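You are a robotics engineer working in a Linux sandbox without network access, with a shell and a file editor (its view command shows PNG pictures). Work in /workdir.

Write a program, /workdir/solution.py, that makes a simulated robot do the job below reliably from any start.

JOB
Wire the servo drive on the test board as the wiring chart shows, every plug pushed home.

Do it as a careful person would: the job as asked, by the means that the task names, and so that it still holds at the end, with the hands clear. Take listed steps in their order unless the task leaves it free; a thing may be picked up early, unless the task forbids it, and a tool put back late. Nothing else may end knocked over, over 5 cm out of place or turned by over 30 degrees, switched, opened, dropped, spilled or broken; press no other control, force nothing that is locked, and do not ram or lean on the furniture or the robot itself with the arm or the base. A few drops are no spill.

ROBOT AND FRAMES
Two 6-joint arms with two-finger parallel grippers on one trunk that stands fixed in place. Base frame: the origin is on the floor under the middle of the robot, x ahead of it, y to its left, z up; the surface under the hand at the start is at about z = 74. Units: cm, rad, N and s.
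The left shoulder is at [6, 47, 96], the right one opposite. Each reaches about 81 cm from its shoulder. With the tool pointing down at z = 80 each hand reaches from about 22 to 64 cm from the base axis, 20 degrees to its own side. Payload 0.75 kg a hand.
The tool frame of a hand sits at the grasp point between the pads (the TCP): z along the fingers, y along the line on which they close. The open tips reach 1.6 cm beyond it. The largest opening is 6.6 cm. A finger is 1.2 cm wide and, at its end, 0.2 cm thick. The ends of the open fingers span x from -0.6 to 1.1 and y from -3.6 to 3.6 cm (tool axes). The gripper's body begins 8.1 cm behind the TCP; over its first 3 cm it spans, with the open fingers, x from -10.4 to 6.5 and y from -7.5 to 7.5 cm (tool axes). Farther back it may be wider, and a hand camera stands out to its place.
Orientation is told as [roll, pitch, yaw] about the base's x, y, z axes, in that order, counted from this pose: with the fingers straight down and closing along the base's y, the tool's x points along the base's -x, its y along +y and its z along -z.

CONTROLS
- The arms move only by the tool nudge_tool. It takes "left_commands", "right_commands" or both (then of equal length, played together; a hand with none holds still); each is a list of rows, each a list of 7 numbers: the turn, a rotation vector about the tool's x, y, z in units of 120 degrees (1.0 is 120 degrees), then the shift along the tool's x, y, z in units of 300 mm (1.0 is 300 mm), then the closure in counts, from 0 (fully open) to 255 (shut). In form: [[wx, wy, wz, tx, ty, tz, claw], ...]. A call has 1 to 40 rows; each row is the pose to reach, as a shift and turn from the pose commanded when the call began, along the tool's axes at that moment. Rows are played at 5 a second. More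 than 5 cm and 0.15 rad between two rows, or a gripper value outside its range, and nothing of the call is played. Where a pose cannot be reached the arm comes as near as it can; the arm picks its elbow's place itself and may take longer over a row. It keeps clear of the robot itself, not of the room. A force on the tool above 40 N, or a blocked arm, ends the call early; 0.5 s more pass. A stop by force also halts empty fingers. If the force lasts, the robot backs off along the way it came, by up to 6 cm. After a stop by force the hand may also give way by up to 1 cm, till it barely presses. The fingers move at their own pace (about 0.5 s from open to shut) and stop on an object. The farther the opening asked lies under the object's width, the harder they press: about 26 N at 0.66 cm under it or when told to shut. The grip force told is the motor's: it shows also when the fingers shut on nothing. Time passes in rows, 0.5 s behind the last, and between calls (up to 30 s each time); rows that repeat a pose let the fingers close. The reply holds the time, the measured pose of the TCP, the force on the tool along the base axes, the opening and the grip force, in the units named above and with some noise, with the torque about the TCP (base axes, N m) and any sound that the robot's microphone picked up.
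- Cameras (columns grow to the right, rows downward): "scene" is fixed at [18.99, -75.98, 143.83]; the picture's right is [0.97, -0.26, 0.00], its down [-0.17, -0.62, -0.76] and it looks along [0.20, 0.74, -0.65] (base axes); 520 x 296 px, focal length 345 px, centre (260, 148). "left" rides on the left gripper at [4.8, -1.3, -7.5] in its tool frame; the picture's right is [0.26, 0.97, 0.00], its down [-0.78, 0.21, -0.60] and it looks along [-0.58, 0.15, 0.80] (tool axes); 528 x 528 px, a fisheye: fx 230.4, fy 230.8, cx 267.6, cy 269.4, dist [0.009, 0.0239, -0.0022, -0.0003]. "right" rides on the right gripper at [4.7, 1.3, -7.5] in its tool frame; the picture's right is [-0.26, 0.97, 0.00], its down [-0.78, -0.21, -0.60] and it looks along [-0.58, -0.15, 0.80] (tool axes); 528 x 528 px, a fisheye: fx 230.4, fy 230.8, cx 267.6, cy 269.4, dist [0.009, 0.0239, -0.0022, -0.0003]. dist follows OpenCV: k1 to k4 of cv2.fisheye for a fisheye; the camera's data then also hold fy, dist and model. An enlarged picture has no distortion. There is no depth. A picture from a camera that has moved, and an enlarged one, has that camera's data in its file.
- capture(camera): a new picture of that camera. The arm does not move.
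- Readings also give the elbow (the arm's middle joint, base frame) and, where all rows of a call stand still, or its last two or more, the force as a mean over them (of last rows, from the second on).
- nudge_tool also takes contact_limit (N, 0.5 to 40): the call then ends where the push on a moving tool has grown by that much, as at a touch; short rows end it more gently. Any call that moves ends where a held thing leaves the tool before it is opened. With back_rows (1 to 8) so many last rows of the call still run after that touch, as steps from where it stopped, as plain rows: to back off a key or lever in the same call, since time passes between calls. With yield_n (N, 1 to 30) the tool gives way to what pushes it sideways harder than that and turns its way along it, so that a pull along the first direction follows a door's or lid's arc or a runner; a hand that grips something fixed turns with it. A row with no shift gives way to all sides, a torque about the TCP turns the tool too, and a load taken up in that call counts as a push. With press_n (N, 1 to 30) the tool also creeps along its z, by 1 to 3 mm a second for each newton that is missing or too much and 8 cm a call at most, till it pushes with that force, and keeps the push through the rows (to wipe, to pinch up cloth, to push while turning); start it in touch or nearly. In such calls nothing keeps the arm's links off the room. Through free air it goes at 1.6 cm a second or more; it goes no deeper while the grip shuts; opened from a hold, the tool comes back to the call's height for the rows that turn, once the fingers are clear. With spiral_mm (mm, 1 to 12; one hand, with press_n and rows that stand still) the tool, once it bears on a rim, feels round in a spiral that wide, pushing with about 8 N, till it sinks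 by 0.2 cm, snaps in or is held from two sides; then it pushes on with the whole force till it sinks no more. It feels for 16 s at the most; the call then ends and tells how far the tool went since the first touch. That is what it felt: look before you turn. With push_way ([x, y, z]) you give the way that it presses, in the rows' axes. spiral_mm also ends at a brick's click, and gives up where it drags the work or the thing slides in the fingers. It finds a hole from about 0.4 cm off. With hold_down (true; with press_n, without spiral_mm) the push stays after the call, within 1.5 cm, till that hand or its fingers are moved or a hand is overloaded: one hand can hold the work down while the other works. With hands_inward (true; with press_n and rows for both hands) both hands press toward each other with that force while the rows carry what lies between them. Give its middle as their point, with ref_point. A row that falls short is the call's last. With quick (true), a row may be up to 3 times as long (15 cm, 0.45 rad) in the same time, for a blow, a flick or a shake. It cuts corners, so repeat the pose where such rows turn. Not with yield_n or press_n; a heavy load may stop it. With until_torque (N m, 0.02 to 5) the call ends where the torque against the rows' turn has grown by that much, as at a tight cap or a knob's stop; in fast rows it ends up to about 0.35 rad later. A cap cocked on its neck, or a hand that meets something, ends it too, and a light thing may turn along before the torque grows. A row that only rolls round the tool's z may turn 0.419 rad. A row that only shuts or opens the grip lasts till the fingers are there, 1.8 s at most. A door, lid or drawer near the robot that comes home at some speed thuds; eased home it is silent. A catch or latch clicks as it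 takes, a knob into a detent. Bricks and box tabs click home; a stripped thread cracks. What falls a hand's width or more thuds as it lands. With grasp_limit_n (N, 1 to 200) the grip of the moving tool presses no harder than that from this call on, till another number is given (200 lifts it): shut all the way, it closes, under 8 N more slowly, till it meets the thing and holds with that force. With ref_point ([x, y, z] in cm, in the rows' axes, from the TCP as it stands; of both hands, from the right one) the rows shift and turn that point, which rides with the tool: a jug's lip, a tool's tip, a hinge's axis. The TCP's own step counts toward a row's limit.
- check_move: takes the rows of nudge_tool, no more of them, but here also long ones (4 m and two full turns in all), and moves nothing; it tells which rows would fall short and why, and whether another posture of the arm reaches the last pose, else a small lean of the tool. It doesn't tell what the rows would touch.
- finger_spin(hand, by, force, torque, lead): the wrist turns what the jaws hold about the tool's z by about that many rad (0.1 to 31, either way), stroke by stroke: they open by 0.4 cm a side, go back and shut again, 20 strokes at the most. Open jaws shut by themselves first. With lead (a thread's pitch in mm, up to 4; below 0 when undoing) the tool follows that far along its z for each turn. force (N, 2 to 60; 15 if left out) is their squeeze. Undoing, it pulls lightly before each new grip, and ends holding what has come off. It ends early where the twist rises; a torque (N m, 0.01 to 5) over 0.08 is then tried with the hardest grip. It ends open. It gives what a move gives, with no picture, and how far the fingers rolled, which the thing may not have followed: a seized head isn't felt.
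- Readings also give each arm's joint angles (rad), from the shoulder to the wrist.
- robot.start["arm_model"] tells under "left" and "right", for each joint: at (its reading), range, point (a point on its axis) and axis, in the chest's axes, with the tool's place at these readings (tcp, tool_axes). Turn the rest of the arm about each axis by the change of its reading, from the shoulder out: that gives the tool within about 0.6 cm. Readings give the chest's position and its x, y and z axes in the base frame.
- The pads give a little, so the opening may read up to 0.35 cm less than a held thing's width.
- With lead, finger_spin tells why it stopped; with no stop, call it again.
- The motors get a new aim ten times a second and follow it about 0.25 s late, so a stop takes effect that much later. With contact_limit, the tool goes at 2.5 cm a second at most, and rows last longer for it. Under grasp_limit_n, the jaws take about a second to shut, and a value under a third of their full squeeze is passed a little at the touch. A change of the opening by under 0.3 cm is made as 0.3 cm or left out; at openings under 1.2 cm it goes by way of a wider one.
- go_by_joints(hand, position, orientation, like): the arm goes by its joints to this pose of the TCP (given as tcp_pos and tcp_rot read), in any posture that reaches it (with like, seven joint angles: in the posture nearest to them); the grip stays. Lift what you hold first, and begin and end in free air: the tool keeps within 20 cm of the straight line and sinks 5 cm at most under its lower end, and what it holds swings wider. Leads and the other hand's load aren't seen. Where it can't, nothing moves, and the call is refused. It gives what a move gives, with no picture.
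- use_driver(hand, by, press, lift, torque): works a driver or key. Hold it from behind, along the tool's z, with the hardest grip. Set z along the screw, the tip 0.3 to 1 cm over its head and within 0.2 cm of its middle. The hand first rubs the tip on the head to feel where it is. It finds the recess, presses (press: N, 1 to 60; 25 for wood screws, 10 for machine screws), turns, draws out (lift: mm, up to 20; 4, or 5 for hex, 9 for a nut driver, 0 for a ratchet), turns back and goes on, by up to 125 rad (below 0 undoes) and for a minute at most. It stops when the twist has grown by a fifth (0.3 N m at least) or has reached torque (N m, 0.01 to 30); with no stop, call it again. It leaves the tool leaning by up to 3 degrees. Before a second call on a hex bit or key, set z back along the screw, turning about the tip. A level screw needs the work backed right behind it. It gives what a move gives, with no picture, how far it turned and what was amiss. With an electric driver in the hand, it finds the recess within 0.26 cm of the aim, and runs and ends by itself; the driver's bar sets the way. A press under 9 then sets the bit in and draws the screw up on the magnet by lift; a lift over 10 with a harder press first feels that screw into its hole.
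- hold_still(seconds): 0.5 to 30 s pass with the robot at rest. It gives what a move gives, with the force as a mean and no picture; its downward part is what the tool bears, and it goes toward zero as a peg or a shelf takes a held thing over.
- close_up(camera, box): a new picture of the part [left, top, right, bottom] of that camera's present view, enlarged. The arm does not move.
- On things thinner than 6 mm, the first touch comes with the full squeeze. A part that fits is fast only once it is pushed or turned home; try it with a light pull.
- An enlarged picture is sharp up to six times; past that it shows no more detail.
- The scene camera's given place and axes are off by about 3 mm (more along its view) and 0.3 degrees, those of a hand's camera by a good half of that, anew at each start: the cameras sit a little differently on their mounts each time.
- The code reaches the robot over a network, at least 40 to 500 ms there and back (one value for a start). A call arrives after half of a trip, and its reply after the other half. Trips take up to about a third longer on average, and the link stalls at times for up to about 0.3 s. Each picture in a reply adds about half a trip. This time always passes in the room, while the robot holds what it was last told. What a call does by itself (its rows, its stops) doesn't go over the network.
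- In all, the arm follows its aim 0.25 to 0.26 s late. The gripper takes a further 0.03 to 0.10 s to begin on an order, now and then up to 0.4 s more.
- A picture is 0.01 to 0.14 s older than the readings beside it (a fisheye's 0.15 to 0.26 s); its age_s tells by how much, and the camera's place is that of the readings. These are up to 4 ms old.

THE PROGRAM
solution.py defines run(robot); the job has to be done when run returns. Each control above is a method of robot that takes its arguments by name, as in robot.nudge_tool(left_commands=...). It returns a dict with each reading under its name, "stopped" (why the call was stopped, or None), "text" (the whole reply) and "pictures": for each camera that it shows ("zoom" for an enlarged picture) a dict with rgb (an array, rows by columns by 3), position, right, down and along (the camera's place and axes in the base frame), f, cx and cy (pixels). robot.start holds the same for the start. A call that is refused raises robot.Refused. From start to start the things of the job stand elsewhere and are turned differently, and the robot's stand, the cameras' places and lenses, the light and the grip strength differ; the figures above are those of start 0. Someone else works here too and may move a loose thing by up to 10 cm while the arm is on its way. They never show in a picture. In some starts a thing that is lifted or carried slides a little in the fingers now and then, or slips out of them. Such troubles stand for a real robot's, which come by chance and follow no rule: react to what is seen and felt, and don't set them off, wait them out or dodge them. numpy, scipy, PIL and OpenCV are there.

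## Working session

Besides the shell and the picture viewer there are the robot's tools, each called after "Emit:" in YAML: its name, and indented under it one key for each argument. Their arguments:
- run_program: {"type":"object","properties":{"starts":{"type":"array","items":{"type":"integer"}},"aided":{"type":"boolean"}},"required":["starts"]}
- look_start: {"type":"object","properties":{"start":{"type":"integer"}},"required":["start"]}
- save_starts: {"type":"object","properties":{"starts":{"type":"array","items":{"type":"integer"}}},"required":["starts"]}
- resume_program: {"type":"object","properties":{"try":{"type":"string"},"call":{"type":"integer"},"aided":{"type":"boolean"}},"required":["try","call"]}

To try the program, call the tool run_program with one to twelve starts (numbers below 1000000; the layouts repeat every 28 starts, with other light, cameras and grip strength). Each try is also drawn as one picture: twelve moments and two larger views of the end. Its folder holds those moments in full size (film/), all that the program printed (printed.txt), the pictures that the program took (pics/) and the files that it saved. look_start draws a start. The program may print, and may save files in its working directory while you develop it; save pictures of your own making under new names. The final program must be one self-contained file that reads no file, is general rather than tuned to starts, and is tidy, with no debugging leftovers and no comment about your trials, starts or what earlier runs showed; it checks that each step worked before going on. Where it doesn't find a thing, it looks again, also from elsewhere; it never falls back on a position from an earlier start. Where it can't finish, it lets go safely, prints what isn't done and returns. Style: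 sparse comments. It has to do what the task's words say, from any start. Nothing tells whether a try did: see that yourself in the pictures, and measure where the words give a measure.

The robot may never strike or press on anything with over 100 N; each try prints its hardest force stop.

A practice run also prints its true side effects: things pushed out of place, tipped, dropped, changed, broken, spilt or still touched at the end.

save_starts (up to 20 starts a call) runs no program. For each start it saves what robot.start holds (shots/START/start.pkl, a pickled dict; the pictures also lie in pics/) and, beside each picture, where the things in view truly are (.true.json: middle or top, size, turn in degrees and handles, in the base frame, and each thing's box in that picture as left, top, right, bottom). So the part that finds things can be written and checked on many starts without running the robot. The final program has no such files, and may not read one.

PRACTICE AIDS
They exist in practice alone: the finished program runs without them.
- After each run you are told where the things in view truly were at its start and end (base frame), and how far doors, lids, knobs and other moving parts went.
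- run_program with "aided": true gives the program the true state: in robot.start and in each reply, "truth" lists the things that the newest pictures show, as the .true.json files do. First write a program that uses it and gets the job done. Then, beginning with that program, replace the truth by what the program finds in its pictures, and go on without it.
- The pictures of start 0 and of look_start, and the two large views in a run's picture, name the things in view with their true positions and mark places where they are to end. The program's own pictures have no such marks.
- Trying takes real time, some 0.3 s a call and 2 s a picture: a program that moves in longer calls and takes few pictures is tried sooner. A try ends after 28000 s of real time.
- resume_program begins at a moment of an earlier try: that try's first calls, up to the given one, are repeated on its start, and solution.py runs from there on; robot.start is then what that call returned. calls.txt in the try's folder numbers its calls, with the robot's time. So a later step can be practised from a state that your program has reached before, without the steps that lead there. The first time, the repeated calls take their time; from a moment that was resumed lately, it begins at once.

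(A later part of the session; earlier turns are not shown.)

```bash
cd /workdir && cat src/a_core.py src/b_arm.py
```

```text
"""Wires the servo drive: reads the chart, picks up each plug and pushes it into its labelled socket.

All work is done in the board frame (cm): the origin is the middle socket of the control box,
x points into the sockets, y to the left and z up.
"""
import base64
import zlib
from collections import Counter

import cv2
import numpy as np
from scipy.ndimage import gaussian_filter1d
from scipy.sparse import coo_matrix
from scipy.sparse.csgraph import dijkstra
from scipy.spatial.transform import Rotation

SIDE = {"left": 1, "right": -1}
OTHER = {"left": "right", "right": "left"}
EX, EY, EZ = np.eye(3)
TABLE = -4.2
TABLE_IN_BASE = 74.0

SOCKETS = [("POWER", 25.87), ("SENSOR", 20.87), ("POWER", 9.2), ("SENSOR", 4.6), ("LAMP", 0.0),
           ("KEYS", -4.6), ("PEDAL", -9.2), ("PEDAL", -19.12), ("KEYS", -27.09), ("LAMP", -35.53)]
HOLES = {"POWER": (1.93, 0.99), "SENSOR": (1.33, 0.79), "LAMP": (0.7,), "KEYS": (1.09,), "PEDAL": (1.09,)}

# The lettering of the five labels, 84 x 28 pixels each.
LETTERING = (
@WORDS@
)
WORDS = dict(zip(HOLES, np.frombuffer(zlib.decompress(base64.b64decode(LETTERING)), np.uint8)
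                 .reshape(5, 28, 84).astype(np.float32) / 3))


# ---------------------------------------------------------------- geometry

def turn(vector):
    return cv2.Rodrigues(np.asarray(vector, float))[0]


def turn_of(R):
    return Rotation.from_matrix(R).as_rotvec()


def unit(v):
    return v / (np.linalg.norm(v, axis=-1, keepdims=True) + 1e-12)


def wrap(angle):
    return (angle + np.pi) % (2 * np.pi) - np.pi


def frame(R, p):
    T = np.eye(4)
    T[:3, :3], T[:3, 3] = R, p
    return T


def inverse(T):
    return frame(T[:3, :3].T, -T[:3, :3].T @ T[:3, 3])


def apply(T, points):
    return np.asarray(points, float) @ T[:3, :3].T + T[:3, 3]


def shifted(T, by):
    return frame(T[:3, :3], T[:3, 3] + by)


def stepped(T, step):
    """T moved by a shift and a rotation vector along its own axes."""
    return T @ frame(turn(step[3:]), step[:3])


def step_between(A, B):
    D = inverse(A) @ B
    return np.r_[D[:3, 3], turn_of(D[:3, :3])]


DOWN = np.diag([-1.0, 1.0, -1.0])


def tool_pose(position, yaw=0.0, lean=0.0):
    """Fingers down, leaning forward by lean, with the camera behind them."""
    return frame(turn(EZ * yaw) @ turn(-EY * lean) @ DOWN, position)


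def links(hand, q):
    """Shoulder, elbow, wrist and the tool's frame, in the base frame."""
    s = SIDE[hand]
    shoulder = np.array([6.0, 47.0 * s, 96.0])
    R = turn(-EZ * s * q[0]) @ turn(EY * q[1])
    elbow = shoulder + R @ [6.0, 0.0, 30.0]
    R = R @ turn(EY * (q[2] - np.pi / 2))
    wrist = elbow + 30.0 * R[:, 0]
    R = R @ turn(-EX * s * q[3]) @ turn(EY * q[4]) @ turn(-EX * s * q[5])
    return shoulder, elbow, wrist, frame(R @ turn(EY * np.pi / 2), wrist + 19.97 * R[:, 0])


def forward(hand, q):
    return links(hand, q)[3]


def joints_for(hand, T):
    """Joint angles with the elbow up and the wrist bent down; None beyond reach."""
    s = SIDE[hand]
    w = T[:3, 3] - 19.97 * T[:3, 2] - [6.0, 47.0 * s, 96.0]
    upper, crook, d = np.hypot(6, 30), np.arctan2(6, 30), np.linalg.norm(w)
    if not 3.0 < d < upper + 29.99:
        return None
    q0 = -s * np.arctan2(w[1], w[0])
    q1 = np.arctan2(np.hypot(w[0], w[1]), w[2]) - np.arccos((upper ** 2 + d * d - 900) / (2 * upper * d)) - crook
    q2 = np.pi - np.arccos((upper ** 2 + 900 - d * d) / (60 * upper)) + crook
    M = (turn(-EZ * s * q0) @ turn(EY * (q1 + q2 - np.pi / 2))).T @ T[:3, :3] @ turn(-EY * np.pi / 2)
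    return np.array([q0, q1, q2, -s * np.arctan2(M[1, 0], -M[2, 0]), np.arccos(np.clip(M[0, 0], -1, 1)),
                     -s * np.arctan2(M[0, 1], M[0, 2])])


def slopes(function, x, h=1e-4):
    f = function(x)
    return f, np.stack([(function(x + h * e) - f) / h for e in np.eye(len(x))], -1)


def read_joints(reply, hand):
    return np.array(reply[hand + "_joint angles"])[[0, 1, 3, 4, 5, 6]]


def read_pose(reply, hand):
    return frame(Rotation.from_euler("xyz", reply[hand + "_tcp_rot"]).as_matrix() @ DOWN, reply[hand + "_tcp_pos"])


# ---------------------------------------------------------------- pictures

class View:
    """A picture of a hand camera with its lens; T is the camera's frame on the board."""

    def __init__(self, picture, hand, q, opening=0.0):
        self.rgb, self.hand, self.q, self.opening = np.ascontiguousarray(picture["rgb"]), hand, q, opening
        u, _, v = np.linalg.svd(np.array([picture["right"], picture["down"], picture["along"]], float).T)
        self.read = frame(u @ v, picture["position"])
        self.f = np.array([picture["f"], picture.get("fy", picture["f"])])
        self.c = np.array([picture["cx"], picture["cy"]]) - 0.5
        self.k = np.array(picture["dist"]) if picture.get("model") == "fisheye" else None
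        self.T = self.seat = self.maps = None

    def stretch(self, angle):
        a = angle * angle
        return 1 + a * (self.k[0] + a * (self.k[1] + a * (self.k[2] + a * self.k[3])))

    def pixels(self, X):
        """Pixels of points given in the camera's own frame."""
        if self.k is None:
            return X[..., :2] / np.maximum(X[..., 2:], 1e-3) * self.f + self.c
        r = np.hypot(X[..., 0], X[..., 1]) + 1e-9
        angle = np.minimum(np.arctan2(r, X[..., 2]), 1.6)
        return X[..., :2] * (angle * self.stretch(angle) / r)[..., None] * self.f + self.c

    def project(self, points, T=None):
        return self.pixels(apply(inverse(self.T if T is None else T), points))

    def shows(self, uv):
        size = np.array(self.rgb.shape[1::-1])
        inside = ((uv > 1) & (uv < size - 2)).all(-1)
        return inside if self.k is None else inside & (np.linalg.norm(uv - size / 2, axis=-1) < 0.49 * size[0])

    def past_fingers(self, points):
        """Which points of the board frame the fingers leave in sight."""
        eye = self.seat[:3, 3]
        ray = apply(self.seat @ inverse(self.T), points) - eye
        at = eye + ray * (1.6 - eye[2]) / np.maximum(ray[..., 2:], 1e-3)
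        return (at[..., 0] > 1.5) | ((np.abs(at[..., 1]) < self.opening / 2 - 0.5) & (at[..., 0] > -5))

    def sample(self, points, image=None):
        uv = self.project(points).astype(np.float32)
        return cv2.remap(self.rgb if image is None else image, uv, None, cv2.INTER_CUBIC), self.shows(uv)


def grid(corner, right, down, columns, rows, pitch):
    v, u = (np.mgrid[:rows, :columns] + 0.5) * pitch
    return np.asarray(corner, float) + u[..., None] * right + v[..., None] * down


def peak(score):
    """Best score and its place (column, row), to a fraction of a pixel; None at the border."""
    _, best, _, (u, v) = cv2.minMaxLoc(score)
    if not (0 < u < score.shape[1] - 1 and 0 < v < score.shape[0] - 1):
        return best, None
    fine = [0.5 * (a - c) / min(a - 2 * b + c, -1e-9) for a, b, c in (score[v, u - 1:u + 2], score[v - 1:v + 2, u])]
    return best, np.array([u, v]) + fine


def match(image, template):
    score = cv2.matchTemplate(image, template, cv2.TM_CCOEFF_NORMED)
    return np.nan_to_num(score, nan=0.0, posinf=0.0, neginf=0.0)


# ---------------------------------------------------------------- the board

PITCH = 0.05


def socket_print(word):
    """Label and hole as they appear on a unit's face: y from 2.5 to -2.5, z from 3 to -1.4."""
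    P = grid((0, 2.5, 3.0), -EY, -EZ, 100, 88, PITCH)
    y, z, size = np.abs(P[..., 1]), np.abs(P[..., 2]), HOLES[word]
    outside = np.hypot(y, z) - size[0] / 2 if len(size) == 1 else np.maximum(y - size[0] / 2, z - size[1] / 2)
    ink = np.clip(0.5 - outside / PITCH, 0, 1).astype(np.float32)
    ink[8:36, 8:92] = WORDS[word]
    return 1 - ink


PRINTS = {word: socket_print(word) for word in HOLES}
PATCHES = [(7, 8, 43, 28), (50, 8, 43, 28), (24, 44, 52, 32)]


def grey_of(view):
    return cv2.cvtColor(view.rgb, cv2.COLOR_RGB2GRAY).astype(np.float32)


def find_marks(view, reach, least=0.8):
    """Label halves and holes near where the view's pose puts them: board points and their pixels."""
    grey, n = grey_of(view), int(round(reach / PITCH))
    points, seen, names = [], [], []
    for index, (word, y) in enumerate(SOCKETS):
        centre = np.array([0.0, y, 1.0])
        uv = view.project([centre, centre + 0.1 * EY, centre + 0.1 * EZ])
        blur = 0.1 / (np.linalg.norm(uv[1:] - uv[0], axis=1) + 1e-9) / PITCH
        if not view.shows(uv[0]) or view.T[0, 3] > -1 or blur.max() > 6:
            continue
        model = cv2.GaussianBlur(PRINTS[word], (0, 0), 0.7 * blur[0] + 0.2, sigmaY=0.7 * blur[1] + 0.2)
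        corner = np.array([0, y + 2.5 + n * PITCH, 3 + n * PITCH])
        flat, inside = view.sample(grid(corner, -EY, -EZ, 100 + 2 * n, 88 + 2 * n, PITCH), grey)
        for part, (u, v, w, h) in enumerate(PATCHES):
            if not inside[v + n:v + n + h, u + n:u + n + w].all():
                continue
            best, at = peak(match(flat[v:v + h + 2 * n, u:u + w + 2 * n], model[v:v + h, u:u + w]))
            if at is not None and best > (least + 0.1 if part == 2 else least):
                point = np.array([0, y + 2.5 - (u + w / 2) * PITCH, 3 - (v + h / 2) * PITCH])
                points.append(point)
                seen.append(view.project(point - np.r_[0, at - n] * PITCH))
                names.append((index, part))
    return np.array(points), np.array(seen), names


def search_board(view):
    """Score and base-frame pose (x, y, z, yaw) of the board; the view's T is in the base frame."""
    pitch, grey = 0.125, grey_of(view)
    small = {word: cv2.GaussianBlur(cv2.resize(image, (40, 35), interpolation=cv2.INTER_AREA), (0, 0), 0.8)[2:31, 2:38]
             for word, image in PRINTS.items()}
    height, found = TABLE_IN_BASE - TABLE, (0.0, None)
    for x in np.arange(37.0, 64.0, 0.75):
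        for yaw in np.arange(-0.15, 0.16, 0.05):
            right = -turn(EZ * yaw) @ EY
            corner = np.array([x, -5, height + 5.75]) - 60 * right
            flat, inside = view.sample(grid(corner, right, -EZ, 1040, 77, pitch), grey)
            flat[~inside] = 0
            flat += np.float32(2) * (np.indices(flat.shape).sum(0) % 2)
            scores = {word: cv2.dilate(np.maximum(match(flat, image) - 0.45, 0), np.ones((5, 5)))
                      for word, image in small.items()}
            total = sum(scores[word][:, int((26 - y) / pitch):][:, :500] for word, y in SOCKETS)
            _, best, _, (u, v) = cv2.minMaxLoc(total)
            best -= 0.02 * abs(v - 24)
            if best > found[0]:
                origin = corner + (u * pitch + 2.25 + 26) * right
                found = (best, np.array([origin[0], origin[1], height + (24 - v) * pitch, yaw]))
    return found


class Calibration:
    """Kalman filter over the board's pose and, for each arm, its joint offsets and its camera's seat."""

    PART = {"left": slice(4, 16), "right": slice(16, 28)}

    def __init__(self):
        arm = [0.02, 0.012, 0.012, 0.035, 0.035, 0.035] + [0.3] * 3 + [0.004] * 3
        self.x = np.r_[48.0, -6.0, TABLE_IN_BASE - TABLE, 0.0, np.zeros(24)]
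        self.P = np.diag(np.r_[3.0, 3.0, 0.05, 0.08, arm, arm] ** 2)

    def board(self, x=None):
        x = self.x if x is None else x
        return frame(turn(EZ * x[3]), x[:3])

    def offsets(self, hand):
        return self.x[self.PART[hand]][:6]

    def true(self, hand, q, read, x=None):
        """Where a frame that rides on the hand truly is on the board."""
        x = self.x if x is None else x
        return inverse(self.board(x)) @ forward(hand, q + x[self.PART[hand]][:6]) @ inverse(forward(hand, q)) @ read

    def camera(self, view, x=None):
        x = self.x if x is None else x
        return stepped(self.true(view.hand, view.q, view.read, x), x[self.PART[view.hand]][6:])

    def joints(self, hand, T):
        q = joints_for(hand, self.board() @ T)
        return None if q is None else q - self.offsets(hand)

    def fit(self, view, points, seen, softness):
        """State, covariance, camera pose and pixel errors that explain one picture's marks."""
        prior = np.r_[self.x, np.zeros(6)]
        spread = np.diag(np.r_[np.zeros(28), [0.04] * 3, [0.0012] * 3] ** 2)
        spread[:28, :28] = self.P
        weight, x = np.linalg.inv(spread), prior.copy()
        used = np.r_[0:4, self.PART[view.hand], 28:34]

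        def place(values):
            state = x.copy()
            state[used] = values
            return stepped(self.camera(view, state), state[28:])

        for soft in softness:
            error, part = slopes(lambda values: (view.project(points, place(values)) - seen).ravel(), x[used])
            J = np.zeros((len(error), 34))
            J[:, used] = part
            w = np.repeat(1 / (1 + (error.reshape(-1, 2) ** 2).sum(1) / soft ** 2), 2) / (0.6 * soft) ** 2
            H = J.T @ (J * w[:, None]) + weight
            x = x - np.linalg.solve(H, J.T @ (w * error) + weight @ (x - prior))
        T = place(x[used])
        return x[:28], np.linalg.inv(H)[:28, :28], T, np.linalg.norm(view.project(points, T) - seen, axis=1)

    def doubt(self, view):
        """How far from their predicted places the marks may lie, in cm."""
        T = self.camera(view)
        y = np.clip(T[1, 3] + np.array([-15, 0, 15]), -36, 26)
        points = apply(inverse(T), np.c_[np.zeros(3), y, np.ones(3)])
        _, J = slopes(lambda x: apply(self.camera(view, x), points).ravel(), self.x)
        return 3 * np.sqrt(np.diag(J @ self.P @ J.T).max())

    def observe(self, view, learn=True, start=None):
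        """Sets the view's pose from the labels that it shows; returns the marks that agree with it."""
        view.T = self.camera(view) if start is None else start
        reach, scale = np.clip(self.doubt(view) + 0.25, 0.4, 1.6), view.f[0] / 230
        for radius, softness in ((reach, (12, 6, 3, 1.5, 0.8)), (0.25, (3, 1.5, 0.8, 0.5, 0.4))):
            points, seen, names = find_marks(view, radius)
            if len(names) < 3:
                view.T = self.camera(view)
                return []
            x, P, view.T, error = self.fit(view, points, seen, np.array(softness) * np.sqrt(scale))
        good = [name for name, e in zip(names, error) if e < 0.8 * scale]
        if len(good) < max(3, 0.6 * len(names)):
            view.T = self.camera(view)
            return []
        if learn and len(good) >= 5:
            self.x, self.P = x, P
        return good

    def acquire(self, view):
        """Finds the board in an arm's first picture of it."""
        view.T = view.read
        score, pose = search_board(view)
        if score < 1.0:
            return False
        if self.P[0, 0] > 8:
            self.x[[0, 1, 3]] = pose[[0, 1, 3]]
        return len(self.observe(view, start=inverse(self.board(pose)) @ view.read)) >= 8

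    def set_seat(self, hand, shift):
        at = self.PART[hand].start + 6 + np.arange(3)
        self.x[at], self.P[at, at] = shift, 0.04 ** 2
# ---------------------------------------------------------------- arms

ROW_SHIFT, ROW_TURN = 4.6, 0.14
JOINT_LOW = np.array([-2.9, -1.7, 0.42, -2.9, 0.09, -2.95])
JOINT_HIGH = np.array([2.9, 1.19, 2.95, 2.9, 2.12, 2.95])
STIFFNESS = np.array([100.0, 250.0, 270.0, 100.0, 230.0, 16.0])
OPEN = 6.6


class Trouble(Exception):
    """A step did not work and has to be tried anew."""


class Entangled(Trouble):
    """Another lead is in the way."""


def claw_for(opening):
    return float(np.clip(255 * (1 - opening / OPEN), 0, 255))


def blend(A, B, share):
    return frame(turn(share * turn_of(B[:3, :3] @ A[:3, :3].T)) @ A[:3, :3], A[:3, 3] + share * (B[:3, 3] - A[:3, 3]))


def heading(T):
    """The yaw of a tool pose."""
    return np.arctan2(-T[0, 1], T[1, 1])


def line(A, B, shift, angle):
    step = step_between(A, B)
    n = int(max(1, np.ceil(np.linalg.norm(step[:3]) / shift), np.ceil(np.linalg.norm(step[3:]) / angle)))
    return [blend(A, B, k / n) for k in range(1, n + 1)]


class Arm:
    """Moves one arm in the board frame, leading each joint by the lag that its friction causes."""

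    def __init__(self, robot, hand, calibration):
        self.robot, self.hand, self.cal, self.side = robot, hand, calibration, SIDE[hand]
        self.partner = None
        self.lose_aim(robot.start)
        self.claw = 0.0
        self.way = np.ones(6)
        self.gains = np.ones(3)
        self.last = None
        self.snapped = False

    def lose_aim(self, reply):
        """After a stop the commanded pose is only roughly known, till the next jump."""
        self.reply, self.aim, self.aim_known = reply, read_pose(reply, self.hand), False
        self.goal = self.farthest = self.joints()

    def take(self, reply):
        self.reply = reply
        self.snapped |= "snap" in reply["text"]
        if reply["stopped"]:
            self.lose_aim(reply)
            self.partner.lose_aim(reply)
        return reply["stopped"]

    def joints(self):
        rough, fine = read_joints(self.reply, self.hand), joints_for(self.hand, read_pose(self.reply, self.hand))
        return fine if fine is not None and np.abs(fine - rough).max() < 0.02 else rough

    def pose(self):
        return self.cal.true(self.hand, self.joints(), read_pose(self.reply, self.hand))

    def width(self):
        return self.reply[self.hand + "_gripper_width"]

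    def force(self):
        return self.cal.board()[:3, :3].T @ np.array(self.reply[self.hand + "_ft_force"])

    def reaches(self, T, spare=0.0):
        q = self.cal.joints(self.hand, T)
        return q is not None and (q > JOINT_LOW + spare).all() and (q < JOINT_HIGH - spare).all()

    def extension(self, T):
        """The distance from shoulder to wrist."""
        return np.linalg.norm(apply(self.cal.board() @ T, -19.97 * EZ) - [6.0, 47.0 * self.side, 96.0])

    def near(self, P):
        """A quick test that rules out what is far beyond this arm's reach."""
        return np.linalg.norm(apply(self.cal.board(), P[:3, 3])[:2] - [6.0, 47.0 * self.side]) < 75

    def lag(self, q, way):
        """How far each joint stops from its command after moving up (way 1) or down (way -1)."""
        shoulder, _, wrist, _ = links(self.hand, q)
        lifting = 0.0009 * np.linalg.norm((wrist - shoulder)[:2])
        return np.where(way > 0, [-0.003, 0.003, -0.003, -0.002, -0.003, -0.002],
                        [0.003, lifting, 0.013, 0.004, 0.004, 0.002])

    def play(self, aims, **options):
        """Plays commanded poses of the base frame; returns why the robot stopped early, if it did."""
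        poses, last = [], self.aim
        for aim in aims:
            poses += line(last, aim, ROW_SHIFT, ROW_TURN)
            last = aim
        for k in range(0, len(poses), 40):
            steps = [step_between(self.aim, T) for T in poses[k:k + 40]]
            rows = [[*map(float, s[3:] / (2 * np.pi / 3)), *map(float, s[:3] / 30), self.claw] for s in steps]
            if self.take(self.robot.nudge_tool(**{self.hand + "_commands": rows}, **options)):
                return self.reply["stopped"]
            self.aim = poses[k:k + 40][-1]
        return None

    def command(self, T):
        q = self.cal.joints(self.hand, T)
        if q is None:
            raise Trouble("a pose is out of reach")
        ahead = (q - self.farthest) * self.way
        self.way = np.where(ahead < -0.005, -self.way, self.way)
        self.farthest = np.where((ahead > 0) | (ahead < -0.005), q, self.farthest)
        self.goal = q
        return q - self.lag(q, self.way)

    def move(self, *poses, shift=2.6, angle=0.11, settle=1, **options):
        path, last = [], self.cal.true(self.hand, self.goal, forward(self.hand, self.goal))
        for T in poses:
            path += line(last, T, shift, angle)
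            last = T
        return self.play([forward(self.hand, self.command(T)) for T in path + [last] * settle], **options)

    def bear(self, T, point, force):
        """Holds the tool at T while it pushes on that point with that force."""
        q, tip = self.cal.joints(self.hand, T), apply(inverse(T), point)
        if q is None:
            raise Trouble("a pose is out of reach")
        self.goal = self.farthest = q
        _, J = slopes(lambda angles: apply(forward(self.hand, angles), tip) / 100, q)
        bend = J.T @ self.cal.board()[:3, :3] @ force / STIFFNESS
        return self.play([forward(self.hand, q - self.lag(q, self.way) + bend)] * 2)

    def route(self, A, B):
        """Poses from A to B with the wrist on a straight line, turning the way that the joints allow."""
        wrists = [apply(T, -19.97 * EZ) for T in (A, B)]
        short = wrap(heading(B) - heading(A))
        for swing in (short, short - 2 * np.pi * np.sign(short)):
            unturned = frame(turn(-EZ * swing) @ B[:3, :3], B[:3, 3])
            n = int(max(2, abs(swing) / 0.1, np.linalg.norm(wrists[1] - wrists[0]) / 2.5))
            path = []
            for share in np.arange(n + 1) / n:
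                R = turn(EZ * swing * share) @ blend(A, unturned, share)[:3, :3]
                path.append(frame(R, wrists[0] + share * (wrists[1] - wrists[0]) + 19.97 * R[:, 2]))
            joints = [self.cal.joints(self.hand, T) for T in path]
            if all(q is not None for q in joints) and np.abs(np.diff(joints, axis=0)).max() < 1:
                return path[1:]
        raise Trouble("no way to the next pose")

    def travel(self, T, height, **options):
        """Goes to T by way of that height."""
        self.regain_aim()
        here = self.pose()
        A, B = (shifted(P, EZ * max(height - P[2, 3], 0)) for P in (here, T))
        stopped = self.move(A, *self.route(A, B), T, shift=3.5, angle=0.13, **options)
        if stopped:
            raise Entangled(stopped)

    def jump(self, T):
        """Goes by joints to a pose in free air, which also makes the commanded pose known."""
        q = self.cal.joints(self.hand, T)
        if q is None:
            raise Trouble("a pose is out of reach")
        aim = forward(self.hand, q)
        if not self.take(self.robot.go_by_joints(
                hand=self.hand, position=aim[:3, 3].tolist(), like=np.insert(q, 2, 0.0).tolist(),
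                orientation=Rotation.from_matrix(aim[:3, :3] @ DOWN).as_euler("xyz").tolist())):
            self.aim, self.aim_known = aim, True
            self.goal = self.farthest = self.joints()

    def regain_aim(self):
        if not self.aim_known:
            self.jump(shifted(self.pose(), EZ))

    def grip(self, opening, **options):
        self.claw = claw_for(opening)
        return self.play([self.aim] * 2, **options)

    def look(self, centre=None, half=60):
        """A new picture, or an enlarged one of the square around that pixel."""
        if centre is None:
            picture = self.robot.capture(camera=self.hand)["pictures"][self.hand]
        else:
            u, v = (int(c) for c in np.clip(centre, half, 528 - half))
            box = [u - half, v - half, u + half, v + half]
            picture = self.robot.close_up(camera=self.hand, box=box)["pictures"]["zoom"]
        view = View(picture, self.hand, self.joints(), self.width())
        view.T = self.cal.camera(view)
        view.seat = inverse(self.pose()) @ view.T
        gains = table_gains(view) if centre is None else None
        self.gains = self.gains if gains is None else gains
        view.maps = colour_maps(view.rgb, self.gains)
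        self.last = view if centre is None else self.last
        return view

    def zoom(self, wide, point, half):
        """An enlarged picture round a point, placed like the wide one that was just taken."""
        view = self.look(wide.project(point), half)
        view.T = wide.T @ inverse(wide.read) @ view.read
        return view
```

```bash
cd /workdir && cat src/d_plugs.py src/f_plan.py src/f_survey.py
```

```text
# ---------------------------------------------------------------- plugs

BODY, TIP = 3.2, 1.0
# Width and height, or the diameter, of each plug's body and of its tip.
SHAPES = {"POWER": ((2.2, 1.5), (1.8, 0.85)), "SENSOR": ((1.6, 1.4), (1.2, 0.65)),
          "PEDAL": ((1.6,), (0.95,)), "KEYS": ((1.6,), (0.95,)), "LAMP": ((1.6,), (0.55,))}
NOSE = BODY / 2 + TIP
COLOURS = ("black", "yellow", "blue", "green", "red")
TABLE_RGB = np.array([125.0, 145.0, 120.0])
TABLE_AREA = grid((-1.0, 38.0, TABLE), -EY, -EX, 162, 51, 0.5)


def prism(size, rear, front, bevel):
    """Corners of a box or cylinder along x, with bevelled edges."""
    if len(size) == 1:
        circle = np.stack([f(np.arange(20) * np.pi / 10) for f in (np.cos, np.sin)], -1)
        ends, middle = circle * (size[0] / 2 - bevel), circle * size[0] / 2
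    else:
        square, half = np.array([[1, 1], [1, -1], [-1, -1], [-1, 1]]), np.array(size) / 2
        ends, middle = square * (half - bevel), np.r_[square * (half - [bevel, 0]), square * (half - [0, bevel])]
    return np.array([(x, *p) for x, ring in ((rear, ends), (rear + bevel, middle), (front - bevel, middle), (front, ends))
                     for p in ring])


BOOT = prism((0.85,), -BODY / 2 - 3, -BODY / 2, 0)


class Lead:
    """A lead with its two sockets. A plug's frame sits in the middle of its body, with x toward the tip."""

    def __init__(self, word, colour, on_edge=False):
        self.word, self.colour = word, colour
        size, tip = (part[::-1] if on_edge else part for part in SHAPES[word])
        self.width, self.height, self.flat = size[0], size[-1], len(size) == 2
        self.body = prism(size, -BODY / 2, BODY / 2, 0.06 * len(size))
        self.tip = prism(tip, BODY / 2, NOSE, 0.03)
        self.sockets = sorted((y for name, y in SOCKETS if name == word), key=abs, reverse=True)
        self.side = np.sign(self.sockets[0])
        self.span = 51.0 if word == "LAMP" else 37.5  # from the middle of one plug to that of the other
        self.filled = {}  # for each socket with a plug in it: whether that is home

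    def free(self):
        return [y for y in self.sockets if y not in self.filled]

    def lying(self, x, y, yaw):
        return frame(turn(EZ * yaw), [x, y, TABLE + self.height / 2])


def plugged(y, depth=TIP, z=0.0):
    """A plug whose tip is that deep in the socket at y."""
    return frame(np.eye(3), [depth - NOSE, y, z])


def rolled(angle):
    return frame(turn(EX * angle), np.zeros(3))


def bearing(P):
    return np.arctan2(P[1, 0], P[0, 0])


def ramp(value, low, high):
    return np.clip((value - low) / (high - low), 0, 1).astype(np.float32)


def table_gains(view):
    """Colour gains that give the table its standard colour; None if too little of it shows."""
    rgb, inside = view.sample(TABLE_AREA)
    seen = rgb[inside & view.past_fingers(TABLE_AREA)].astype(float) + 1
    if len(seen) < 300:
        return None
    return TABLE_RGB / np.median(seen / seen[:, 1:2], axis=0) / np.percentile(seen[:, 1], 60)


def colour_maps(rgb, gains):
    """For each colour, how much every pixel looks like it (0 to 1)."""
    r, g, b = np.moveaxis(cv2.GaussianBlur(rgb * gains.astype(np.float32), (0, 0), 0.6), -1, 0)
    total = r + g + b + 20
    tint = cv2.GaussianBlur((g - (r + b) / 2) / total, (0, 0), 0.8)
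    top = np.maximum(np.maximum(r, g), b)
    spread = (top - np.minimum(np.minimum(r, g), b)) / total
    like = cv2.resize(ramp(np.abs(tint - 0.06), 0.035, 0.02) * ramp(spread, 0.16, 0.12) * ramp(g, 40, 80), (66, 66),
                      interpolation=cv2.INTER_AREA)
    small = cv2.resize(g, (66, 66), interpolation=cv2.INTER_AREA)
    level = cv2.GaussianBlur(like ** 2 * small, (0, 0), 3) + 0.002 * TABLE_RGB[1]
    light = g / cv2.resize(level / (cv2.GaussianBlur(like ** 2, (0, 0), 3) + 0.002), g.shape[::-1])
    return {"red": ramp((r - np.maximum(g, b)) / total, 0.0, 0.33),
            "yellow": ramp((np.minimum(r, g) - b) / total, 0.03, 0.22) * ramp(light, 0.3, 0.6),
            "green": ramp((g - np.maximum(r, b)) / total, 0.06, 0.21),
            "blue": ramp((b - np.maximum(r, g)) / total, -0.03, 0.2),
            "black": ramp(light, 1.0, 0.72) * ramp(tint, 0.06, 0.02) * ramp(spread, 0.2, 0.1),
            "black cord": ramp(light * top / (g + 1), 0.72, 0.5) * ramp(tint, 0.075, 0.05) * ramp(spread, 0.16, 0.1),
            "white": ramp((r - g) / total, -0.04, -0.012) * ramp(light, 0.8, 1.0) * ramp(spread, 0.18, 0.11)}


def cord(view, colour):
    """The colour map that suits a thin cord."""
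    return view.maps.get(colour + " cord", view.maps[colour])


def share_of(view, leads, points):
    """The share of these points that shows any of these leads."""
    seen = [view.sample(points[None], cord(view, lead.colour))[0] for lead in leads]
    return ramp(np.max(seen, axis=0), 0.35, 0.7).mean() if leads else 0.0


def fit_plug(view, lead, T, spread, reach, with_tip=False, pivot=0.0):
    """Refines a plug's pose on the board from its outline; also returns the share of it that agrees."""
    start = inverse(view.T) @ T
    free = np.flatnonzero(spread)

    def place(x):
        step = np.zeros(6)
        step[free] = x
        step[:3] += pivot * (EX - turn(step[3:])[:, 0])
        return stepped(start, step)

    def edges_of(x):
        here = place(x)
        points, normals = hull_points(view, here, lead.body, 64)
        boot = view.pixels(apply(here, BOOT))
        keep = ~within(view.pixels(apply(here, points)), boot)
        groups = [(view, view.maps[lead.colour], place, points[keep], normals[keep])]
        if with_tip:
            points, normals = hull_points(view, here, lead.tip, 48)
            keep = ~within(view.pixels(apply(here, points)), view.pixels(apply(here, lead.body)))
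            if keep.sum() > 3:
                groups.append((view, view.maps["white"], place, points[keep], normals[keep]))
        return groups

    x, agreement = fit_outline(edges_of, np.asarray(spread)[free], np.repeat(np.geomspace(reach, 0.07, 5), 2))
    return view.T @ place(x), agreement


def within(uv, corners):
    outline = cv2.convexHull(corners.astype(np.float32))
    return np.array([cv2.pointPolygonTest(outline, (float(u), float(v)), False) >= 0 for u, v in uv])


def patch(xs, ys):
    return np.array([(x, y, 0.0) for x in xs for y in ys])


def plug_scores(view, lead, poses):
    """How well a plug at each pose explains the colours: on its body and boot, and not round it."""
    half = lead.width / 2

    def mean(image, points):
        uv = view.project(np.einsum("nij,kj->nki", poses[:, :3, :3], points) + poses[:, None, :3, 3])
        return cv2.remap(image, uv.astype(np.float32), None, cv2.INTER_LINEAR).mean(1)

    own, top = view.maps[lead.colour], 0.35 * EZ
    body = mean(own, patch(np.linspace(-1.3, 1.3, 7), np.array([-1, 0, 1]) * (half - 0.25)))
    boot = mean(own, patch([-2.0, -2.4, -2.9], [0]))
    flanks = mean(own, patch([-1.2, 0, 1.2], [-half - 0.8, half + 0.8]))
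    behind = mean(own, patch([-2.6, -3.1], [-0.8, 0.8]))
    tip = patch([2.2, 2.5], [-0.35, 0, 0.35]) + top * lead.flat
    score = body + 0.3 * (boot - 1) - 0.5 * flanks - 0.3 * behind - 0.4 * mean(own, tip)
    if lead.flat:
        score += (0.5 if lead.colour == "black" else 0.2) * (mean(view.maps["white"], tip) - 0.8)
    return score


def find_plugs(view, lead):
    """Plugs of this lead that lie on the table: score and pose, the best first."""
    pitch = 0.2
    area = grid((-0.4, 37.8, TABLE + 0.8), -EY, -EX, 402, 130, pitch)
    own, inside = view.sample(area, view.maps[lead.colour])
    usable = inside & view.past_fingers(area) & (np.linalg.norm(area - view.T[:3, 3], axis=-1) < 1.7 * (view.T[2, 3] - TABLE))
    disc = cv2.getStructuringElement(cv2.MORPH_ELLIPSE, (9, 9)).astype(np.float32)
    thick = cv2.filter2D(np.clip(own, 0, 1) * usable, -1, disc / disc.sum(), borderType=cv2.BORDER_CONSTANT)
    found = []
    for _ in range(8):
        _, best, _, (u, v) = cv2.minMaxLoc(thick)
        if best < 0.42:
            break
        cv2.circle(thick, (u, v), 13, 0, -1)
        x, y, _ = area[v, u]
        poses = np.array([stepped(lead.lying(x, y, yaw), [along, across, 0, 0, 0, 0])
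                          for yaw in np.arange(32) * np.pi / 16
                          for along in np.arange(-1.2, 1.3, 0.3) for across in (-0.3, 0, 0.3)])
        T = poses[np.argmax(plug_scores(view, lead, poses))]
        T, agreement = fit_plug(view, lead, T, [0.4, 0.4, 0.08, 0, 0, 0.2], 0.4)
        score = plug_scores(view, lead, T[None])[0] + 0.5 * (agreement - 0.7)
        ends = apply(T, patch([-2.6, 2.6], [-1, 1]))
        if score > 0.3 and (view.shows(view.project(ends)) & view.past_fingers(ends)).all():
            found.append((score, T))
    return distinct(found)


def distinct(found):
    kept = []
    for score, T in sorted(found, key=lambda item: -item[0]):
        if all(np.linalg.norm(T[:2, 3] - other[:2, 3]) > 1.5 + 1.2 * (score < 0.55) for _, other in kept):
            kept.append((score, T))
    return kept
# ---------------------------------------------------------------- planning

HIGH = 7.0
PLATFORM_FRONT, PLATFORM_TOP = 18.7, 86.0
# What stands on the board: least x, least y, greatest y and top.
FIXTURES = [(-0.15, -39.0, 31.0, 3.5), (1.5, -13.0, 31.0, 5.4), (3.3, -38.0, -26.0, 15.2),
            (14.0, -45.0, 45.0, 30.0)]
FINGER = np.array([(x, y, z) for z, thick in zip(np.linspace(1.6, -5, 8), (0.1, 0.7, 1.3, 1.6, 1.9, 2.2, 2.5, 2.6))
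                   for x in (0.1 - 0.364 * (1.6 - z), 1.0 + 0.333 * (1.6 - z)) for y in (0, thick)])
HAND = np.array([(x, y, -7.3) for x in (-2, 2) for y in np.linspace(-7.6, 7.6, 11)]
                + [(x, y, z) for x, z in ((6.6, -7), (-7, -9), (-10.3, -9.6), (-11.3, -12)) for y in (-2.6, 0, 2.6)])


def hand_points(opening):
    finger = FINGER + EY * opening / 2
    return np.r_[finger, finger * [1, -1, 1], HAND]


class Grip:
    """How the fingers take a plug: leaning along it, tilted round it, turned, and where along its body."""

    def __init__(self, lean, tilt=0.0, twist=0.0, along=-0.55, play=1.3, gap=0.0):
        self.lean, self.tilt, self.twist, self.along, self.play, self.gap = lean, tilt, twist, along, play, gap

    def changed(self, **values):
        return Grip(**{**vars(self), **values})

    def cost(self):
        return abs(self.lean - 0.5) + 3 * abs(self.tilt) + 2 * abs(np.sin(self.twist))

    def offset(self, lead):
        """The tool's frame on the plug once the fingers have squared it."""
        sin, cos = np.sin(self.lean), np.cos(self.lean)
        lowest = self.gap - lead.height / 2 + (lead.width + self.play) / 2 * abs(np.sin(self.tilt))
        up = 1.6 * cos + sin + lowest / np.cos(self.tilt)
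        way = np.sign(np.cos(self.twist))
        return tool_pose([self.along - way * (up * sin - 0.55) / cos, 0, up], np.pi * (way < 0), self.lean)

    def on(self, lead, P):
        """The tool's pose to take the plug that lies at P."""
        turned = turn(EZ * (bearing(P) + np.arctan(np.tan(self.twist)))) @ turn(EX * self.tilt)
        return frame(turned, P[:3, 3]) @ self.offset(lead)


GRIPS = sorted((Grip(lean, tilt, twist, play=0.9 if tilt else 1.3) for lean in (0.0, 0.15, 0.3, 0.4, 0.5, 0.6, 0.72)
                for tilt in (0, 0.13, -0.13, 0.25, -0.25, 0.38, -0.38) for twist in (0, 0.25, -0.25)), key=Grip.cost)
PLAIN = [grip for grip in GRIPS if not grip.tilt and not grip.twist]
REVERSED = [grip.changed(twist=np.pi) for grip in GRIPS if not grip.twist and grip.lean < 0.5]


class Planner:
    """Tells which poses and grips are within reach and clear of the furniture."""

    def __init__(self, calibration):
        self.cal, self.leads = calibration, []

    def spot(self, x, base_y, z):
        B = self.cal.board()
        return np.array([x, (base_y - B[1, 3] - B[1, 0] * x) / B[1, 1], z])

    def fits(self, arm, T, opening, own=None):
        if not arm.reaches(T, 0.03):
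            return False
        points = hand_points(opening)
        x, y, z = apply(T, points).T
        plugs = [(-5.5, at - lead.width / 2 - 0.3, at + lead.width / 2 + 0.3, 1.1)
                 for lead in self.leads for at in lead.filled if at != own]
        if any(((x > front) & (y > low) & (y < high) & (z < top)).any() for front, low, high, top in FIXTURES + plugs):
            return False
        read = apply(forward(arm.hand, self.cal.joints(arm.hand, T)), points)
        return z.min() > TABLE - 0.4 and not ((read[:, 0] < PLATFORM_FRONT) & (read[:, 2] < PLATFORM_TOP)).any()

    def can_take(self, arm, lead, P, grip):
        T = grip.on(lead, P)
        return self.fits(arm, T, lead.width + grip.play) and arm.reaches(shifted(T, EZ * (HIGH - T[2, 3])))

    def pushing(self, arm, lead, y, offset):
        """Cost and roll of the plug with which this arm best pushes it in at y; the cost is infinite if it can't."""
        choices = [(np.inf, 0.0)]
        for roll in (0.0,) if lead.flat else (0.0, 0.15 * arm.side, 0.3 * arm.side):
            poses = [plugged(y, depth, z) @ rolled(roll) @ offset for depth, z in ((TIP, 0), (-2.5, 0), (0, HIGH))]
            cost = 0.02 * max(arm.extension(poses[0]) - 50, 0) ** 2 + abs(roll) + 4 * max(0.28 - offset[0, 2], 0)
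            if cost < min(choices)[0] and all(
                    self.fits(arm, T, lead.width + 0.8, y) and self.cal.joints(arm.hand, T)[4] > 0.25 for T in poses):
                choices.append((cost, roll))
        return min(choices)

    def cost(self, arm, lead, y, grip):
        return grip.cost() + self.pushing(arm, lead, y, grip.offset(lead))[0]

    def direct(self, arm, lead, P, y, grips=GRIPS):
        """Cost and best grip for this arm to both take the plug and push it into the socket at y."""
        best = (np.inf, None)
        for grip in grips if arm.near(P) and arm.near(plugged(y)) else ():
            if grip.cost() < best[0] and self.can_take(arm, lead, P, grip):
                best = min(best, (self.cost(arm, lead, y, grip), grip), key=lambda choice: choice[0])
        return best

    def can_lay(self, arm, lead, T):
        return arm.near(T) and self.fits(arm, T, lead.width + 1.3) and arm.reaches(shifted(T, 9 * EZ))

    def relay(self, arms, lead, P, y, places):
        """Arm, grip and one of these places on the table from which the plug can then be plugged in."""
        costs = {(arm, grip): self.cost(arm, lead, y, grip) for arm in arms for grip in PLAIN}
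        takers = [(arm, [grip for grip in PLAIN if costs[arm, grip] < min(costs.values()) + 0.4]) for arm in arms]
        givers = {}
        for grip in GRIPS + REVERSED:
            for arm in arms:
                kind = (arm, grip.lean, grip.twist > 3)
                if kind not in givers and arm.near(P) and self.can_take(arm, lead, P, grip):
                    givers[kind] = (arm, grip)
        for Q in places if givers else ():
            if any(all(self.direct(arm, lead, shifted(Q, -EY * arm.side * spare), y, grips)[1] for spare in (3, 0))
                   for arm, grips in takers if grips):
                for arm, grip in givers.values():
                    if self.can_lay(arm, lead, Q @ grip.offset(lead)):
                        return arm, grip, Q
        return None

    def towing(self, arms, pulls):
        """Arm, pose for pinching the cord and shift, for the first of these pulls that can be made."""
        for point, yaw, shift in pulls:
            options = [(arm, tool_pose([*point[:2], TABLE + 1.6 * np.cos(lean) + np.sin(lean)], yaw + flip, lean))
                       for lean in (0.15, 0.45) for flip in (0, np.pi) for arm in arms]
            for arm, T in sorted(options, key=lambda option: option[0].extension(option[1]) + 8 * abs(heading(option[1]))):
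                if abs(heading(T)) < 2 and all(
                        self.fits(arm, shifted(T, by), 2.0) for by in (0, 10 * EZ, shift, shift + 10 * EZ, shift / 2 + 2 * EZ)):
                    return arm, T, shift
        return None
# ---------------------------------------------------------------- the table

def distance(a, b):
    return np.linalg.norm((a - b)[..., :2], axis=-1)


def between(value, a, b):
    return (value - a) * (value - b) < 0


class Survey:
    """What lies on the table: a map of each colour, and each unfinished lead's loose plugs and course."""

    PITCH = 0.25
    AREA = grid((-0.4, 37.8, TABLE + 0.3), -EY, -EX, 322, 104, PITCH)
    SPOTS = grid((-7.0, 34.0, TABLE), -EY, -EX, 37, 8, 2.0).reshape(-1, 3)

    def __init__(self, views, leads):
        self.leads = leads
        self.maps = {colour: np.zeros(self.AREA.shape[:2], np.float32) for colour in COLOURS}
        nearest = np.full(self.AREA.shape[:2], np.inf)
        for view in views:
            far = distance(self.AREA, view.T[:3, 3])
            use = view.shows(view.project(self.AREA)) & view.past_fingers(self.AREA) & (far < nearest)
            nearest[use] = far[use]
            for colour in COLOURS:
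                self.maps[colour][use] = np.clip(view.sample(self.AREA, cord(view, colour))[0][use], 0, 1)
            for lead in leads:
                for y in lead.filled:
                    outline = view.project(apply(plugged(y), np.r_[1.2 * lead.body, BOOT]))
                    if view.shows(outline).all():
                        cv2.fillConvexPoly(view.maps[lead.colour], cv2.convexHull(outline.astype(np.int32)), 0)
        self.plugs = {}
        for lead in leads:
            if lead.free():
                found = distinct([plug for view in views for plug in find_plugs(view, lead)])
                self.plugs[lead] = [P for score, P in found if score > 0.55][:len(lead.free())]
        self.courses = {lead: self.course(lead) for lead in self.plugs}

    def cell(self, points):
        cells = np.rint((self.AREA[0, 0, :2] - points[..., :2]) / self.PITCH).astype(int)
        return tuple(np.moveaxis(np.clip(cells, 0, np.array(self.AREA.shape[:2]) - 1), -1, 0))

    def others(self, lead):
        return np.max([image for colour, image in self.maps.items() if colour != lead.colour], axis=0)

    def space(self, lead):
        """For each cell, how far away the nearest other lead is."""
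        free = cv2.GaussianBlur(self.others(lead), (0, 0), 0.7) < 0.4
        return self.PITCH * cv2.distanceTransform(free.astype(np.uint8), cv2.DIST_L2, 3)

    def follow(self, lead, start, end=None):
        """The lead's course from a point to another, or to its far end."""
        own = ramp(self.maps[lead.colour], 0.1, 0.6)
        toll = (1 + 9 * (1 - own) ** 2 * (1 - 0.5 * ramp(self.others(lead), 0.2, 0.6))).ravel()
        index = np.arange(own.size).reshape(own.shape)
        pairs = np.concatenate([[a.ravel(), b.ravel()] for a, b in (
            (index[1:], index[:-1]), (index[:, 1:], index[:, :-1]),
            (index[1:, 1:], index[:-1, :-1]), (index[1:, :-1], index[:-1, 1:]))], axis=1)
        places, source = self.AREA.reshape(-1, 3), index[self.cell(start)]
        weights = distance(*places[pairs]) * toll[pairs].mean(0)
        cost, before = dijkstra(coo_matrix((weights, pairs), (own.size,) * 2), False, source, True)
        before[source] = source
        run, back = distance(places, places[before]), before
        for _ in range(10):
            run, back = run + run[back], back[back]
        path = [np.argmax(run - 0.3 * cost) if end is None else index[self.cell(end)]]
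        while path[-1] != source:
            path.append(before[path[-1]])
        return gaussian_filter1d(places[path[::-1]], 2, axis=0, mode="nearest")

    def course(self, lead):
        """The lead's course, toward the end that is to be plugged in next."""
        ends = [np.array([-5.0, y, 0]) for y in lead.filled] + [P[:3, 3] for P in self.plugs[lead]]
        if not ends:
            thick = cv2.GaussianBlur(self.maps[lead.colour], (0, 0), 2)
            ends = [self.follow(lead, self.AREA.reshape(-1, 3)[np.argmax(thick)])[-1]]
        course = self.follow(lead, *ends)
        return course if lead.filled or (course[-1, 1] - course[0, 1]) * lead.side > 0 else course[::-1]

    def next_plug(self, lead):
        return next((P for P in self.plugs[lead] if distance(P[:3, 3], self.courses[lead][-1]) < 1.5), None)

    def lies_under(self, lead, other):
        """Whether the other lead hides this one where they cross."""
        own, theirs = self.courses[lead], self.courses[other]
        crossing = self.cell(own[distance(own[:, None], theirs).min(1) < 0.3])
        shares = [self.maps[each.colour][crossing].sum() / (np.median(self.maps[each.colour][self.cell(course)]) + 0.01)
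                  for each, course in ((lead, own), (other, theirs))]
        return shares[1] > shares[0] + 0.5

    def overlaid(self, lead):
        """How many loose leads lie on this one."""
        return sum(self.lies_under(lead, other) for other in self.courses if other is not lead)

    def would_hook(self, lead, y):
        """Whether the way to the socket at y leads back over a fixed lead that this one passes."""
        course = self.courses[lead]
        beside = y + 2 * np.sign(course[-1, 1] - y)
        return abs(course[-1, 1] - y) > 2 and any(
            (between(course[:, 1], beside, course[-1, 1]) & (self.maps[other.colour][self.cell(course)] > 0.4)).any()
            for other in self.leads if other is not lead and other.filled)

    def drawbacks(self, lead, points, y):
        """How badly each point suits a plug that is to go into the socket at y."""
        x, side = points[..., 0], points[..., 1]
        fenced = sum(between(at, y, side + 2.5 * np.sign(side - y)) & (x > -19)
                     for other in self.leads if other is not lead for at in other.filled)
        crowded = 3 - np.minimum(self.space(lead)[self.cell(points)], 3)
        astray = np.maximum(np.abs(x + 15) - 5, 0) + np.maximum(np.abs(side + 2) - 34, 0)
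        return 0.6 * astray + 2 * np.minimum(fenced, 2) + crowded + 0.05 * np.abs(side - y)

    def slack(self, lead, points, used=0.0):
        """Whether the lead is long enough to reach each point, less what is used of it."""
        return np.all([distance(points, plugged(at)[:3, 3]) < lead.span - used - 5 for at in lead.filled], axis=0)

    def places(self, lead, P, y):
        """Poses on the table for a plug that comes from P, the best first."""
        space = self.space(lead)
        costs = self.drawbacks(lead, self.SPOTS, y) + 0.08 * distance(self.SPOTS, P[:3, 3])
        places = []
        for spot, cost in zip(self.SPOTS, np.where(self.slack(lead, self.SPOTS), costs, np.inf)):
            for yaw in np.arange(-3, 4) * np.pi / 6 if cost < np.inf else ():
                Q = lead.lying(*spot[:2], yaw)
                ends = min(space[self.cell(apply(Q, patch([-2.5, 2.5], [0])))].min(), 2)
                places.append((cost + 0.6 * abs(wrap(yaw - bearing(P))) - 0.5 * ends, Q))
        return [Q for _, Q in sorted(places, key=lambda place: place[0])]

    def pulls(self, lead, y, chance):
        """Ways to tow the next plug into the open by its cord: point, direction there and shift; the best first."""
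        course, space = self.courses[lead][::-1], self.space(lead)
        run = np.r_[0, np.cumsum(distance(course[1:], course[:-1]))]
        pulls = []
        for length in np.arange(4.5, min(run[-1] - 4, lead.span - 12), 1.0):
            behind, point, ahead = (course[np.searchsorted(run, length + more)] for more in (-1, 0, 1))
            gap = distance(self.SPOTS, course[0])
            moved = np.maximum(gap - length, 0)
            plug = course[0] + (self.SPOTS - course[0]) * (moved / gap)[:, None]
            costs = (self.drawbacks(lead, plug, y) + 0.8 * np.maximum(5 - moved, 0) + 0.06 * distance(self.SPOTS, point)
                     + 0.08 * length + 3 * max(2 - space[self.cell(point)], 0) + chance.random()
                     + 6 * (self.maps[lead.colour][self.cell(point)] < 0.2))
            costs = np.where(self.slack(lead, self.SPOTS, length) & (distance(self.SPOTS, point) < 26), costs, np.inf)
            yaw = np.arctan2(*(behind - ahead)[1::-1])
            pulls += [(costs[k], point, yaw, (self.SPOTS[k] - point) * [1, 1, 0])
                      for k in np.argsort(costs)[:12] if costs[k] < np.inf]
        return [pull[1:] for pull in sorted(pulls, key=lambda pull: pull[0])]
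```

```bash
cd /workdir && cat devlog.py build.py att.py pic.py; python3 build.py devlog.py; wc solution.py
```

```text
import pickle,traceback,time
class Logged:
    def __init__(s,robot):
        s.r=robot;s.Refused=robot.Refused;s.start=robot.start;s.log=[];s.n=0;s.t=0;s.add('start',{},robot.start)
    def add(s,name,kw,r):
        e={k:v for k,v in r.items() if k not in('pictures','arm_model')}
        e['pictures']={c:{k:v for k,v in p.items() if k!='rgb'} for c,p in r.get('pictures',{}).items()}
        s.log.append((name,kw,e));s.t=r.get('t',s.t)
    def __getattr__(s,name):
        def f(**kw):
            r=getattr(s.r,name)(**kw);s.n+=1;s.add(name,kw,r);return r
        return f
    def save(s): pickle.dump(s.log,open('log.pkl','wb'))
OUT=open('o.txt','w');LOG=None;POINTS={}
def say(*a): print(*a,file=OUT,flush=True)
def note(**kw): LOG.log.append(('note',kw,{}))
def extra(a): return [l for l in a.reply['text'].split('\n') if not l.startswith(('left','right','chest','t:','truth','stops so far'))]
def true(a,lead,hole):
    tr=[t for t in a.reply.get('truth') or [] if t['name']==lead.colour+' plug']
    if not tr: return ''
    B=inverse(a.cal.board());t=min(tr,key=lambda t:np.linalg.norm(apply(B,t['centre'])-hole))
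    return f"T{apply(B,t['centre'])-hole*[0,1,0]+[2.5,0,0]} {t['yaw']+90-np.degrees(a.cal.x[3]):.0f} {t['tilt']}"
CAP=1200
def checkpoint(job):
    if LOG.t>CAP: return False
    a=job.arms[0];a.play([a.aim])
    POINTS[LOG.n]=dict(x=job.cal.x.copy(),P=job.cal.P.copy(),arms=[{k:v for k,v in vars(a).items() if k in('aim','aim_known','goal','farthest','claw','way','gains')} for a in job.arms],
        leads=[(l.word,l.colour,dict(l.filled)) for l in job.leads],job={k:pickle.loads(pickle.dumps(v)) for k,v in vars(job).items() if k in('tries','misses','tows','relays','turns','reseats','chance')})
    pickle.dump(POINTS,open('points.pkl','wb'));say(f'== call {LOG.n} t={LOG.t:.0f} cpu={time.process_time():.0f} home {sum(sum(l.filled.values()) for l in job.leads)}');note(point=POINTS[LOG.n]);return True
def resume(job):
    st=pickle.loads(base64.b64decode(STATE));job.cal.x,job.cal.P=st['x'],st['P'];vars(job).update(st['job'])
    for a,s in zip(job.arms,st['arms']): vars(a).update(s)
    for w,c,h in st['leads']: job.leads.append(Lead(w,c));job.leads[-1].filled=h
np.set_printoptions(precision=2,suppress=True,linewidth=200)
main=run
def run(robot):
    global LOG
    LOG=Logged(robot)
    if 'STATE' in globals(): Job.prepare=resume
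    try: main(LOG)
    except Exception: say(traceback.format_exc());raise
    finally: say(f'END t={LOG.t:.0f} calls {LOG.n}');LOG.save()
import sys,glob,re
def core(dev):
    s='\n\n'.join(open(f).read() for f in sorted(glob.glob('src/*.py')))
    s=s.replace('@WORDS@',open('words.txt').read())
    return s if dev else ''.join(l for l in s.splitlines(True) if '#DEV' not in l)
if __name__=='__main__':
    open('S.py','w').write(core(True)+'\ndef say(*a): VERBOSE and print(*a)\ndef note(**k): pass\nVERBOSE=True\n')
    s=core(len(sys.argv)>1)
    for f in sys.argv[1:]: s+='\n\n'+open(f).read()
    open('solution.py','w').write(s)
import sys,re,glob
for run in [r for a in sys.argv[1:] for r in sorted(glob.glob(f'runs/{a}*' if '_' not in a else f'runs/{a}'),key=lambda r:int(r.split('start')[1]))]:
    print(run);cur='';last='';t=''
    for l in open(run+'/o.txt'):
        if l.startswith('== call'): t=l.split()[2]+'/'+l.split()[3][2:]
        if l.startswith('PLAN'):
            if cur: print(cur)
            cur=t+' '+' '.join(l.split()[1:4]).replace('left','L').replace('right','R')+' '+l.split()[4].strip('[,')+('' if 'direct' in l else ' RELAY')+(' RS' if 'RESEAT' in l else '')
        if l.startswith('grip'): cur+=' w'+l.split()[1]
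        if l.startswith('  F'): last=l
        if l.startswith('enter'): cur+=' e'+l.split()[2]
        if l.startswith('  F') and 'stopped' in l: cur+=' !'
        if l.startswith('push'): cur+=' '+':'.join(l.split()[1:3])+('SNAP' if 'SNAP' in l else '')
        if l.startswith('TROUBLE'): cur+=' <'+l[8:].replace('the plug ','').replace('the fingers ','')[:22].strip()+'>'
        if l.startswith('NB'): cur+=' {'+l[3:].replace('np.float32','').replace('np.float64','').strip()+'}'
        if l.startswith(('END','Trace')): cur+='\n'+l.strip()
    print(cur)
import sys
from dev import *
# pic.py cols scale run:call ...   first picture at or after that call
cache={};ims=[]
for a in sys.argv[3:]:
    r,c=a.split(':');r='runs/'+r.replace('s','_start')
    log=cache.setdefault(r,None) or [x for x in load(r) if x[0]!='note'];cache[r]=log
    i,f=[(i,p['file']) for i,(n,kw,e) in enumerate(log) if i>=int(c) for p in e.get('pictures',{}).values()][0]
    im=cv2.imread(f);cv2.putText(im,f"{r[9:]} {i}",(3,20),0,0.7,(0,255,255),2);ims.append(im)
mont(ims,int(sys.argv[1]),'v/a.png',float(sys.argv[2]))
 1698 10235 82529 solution.py
```

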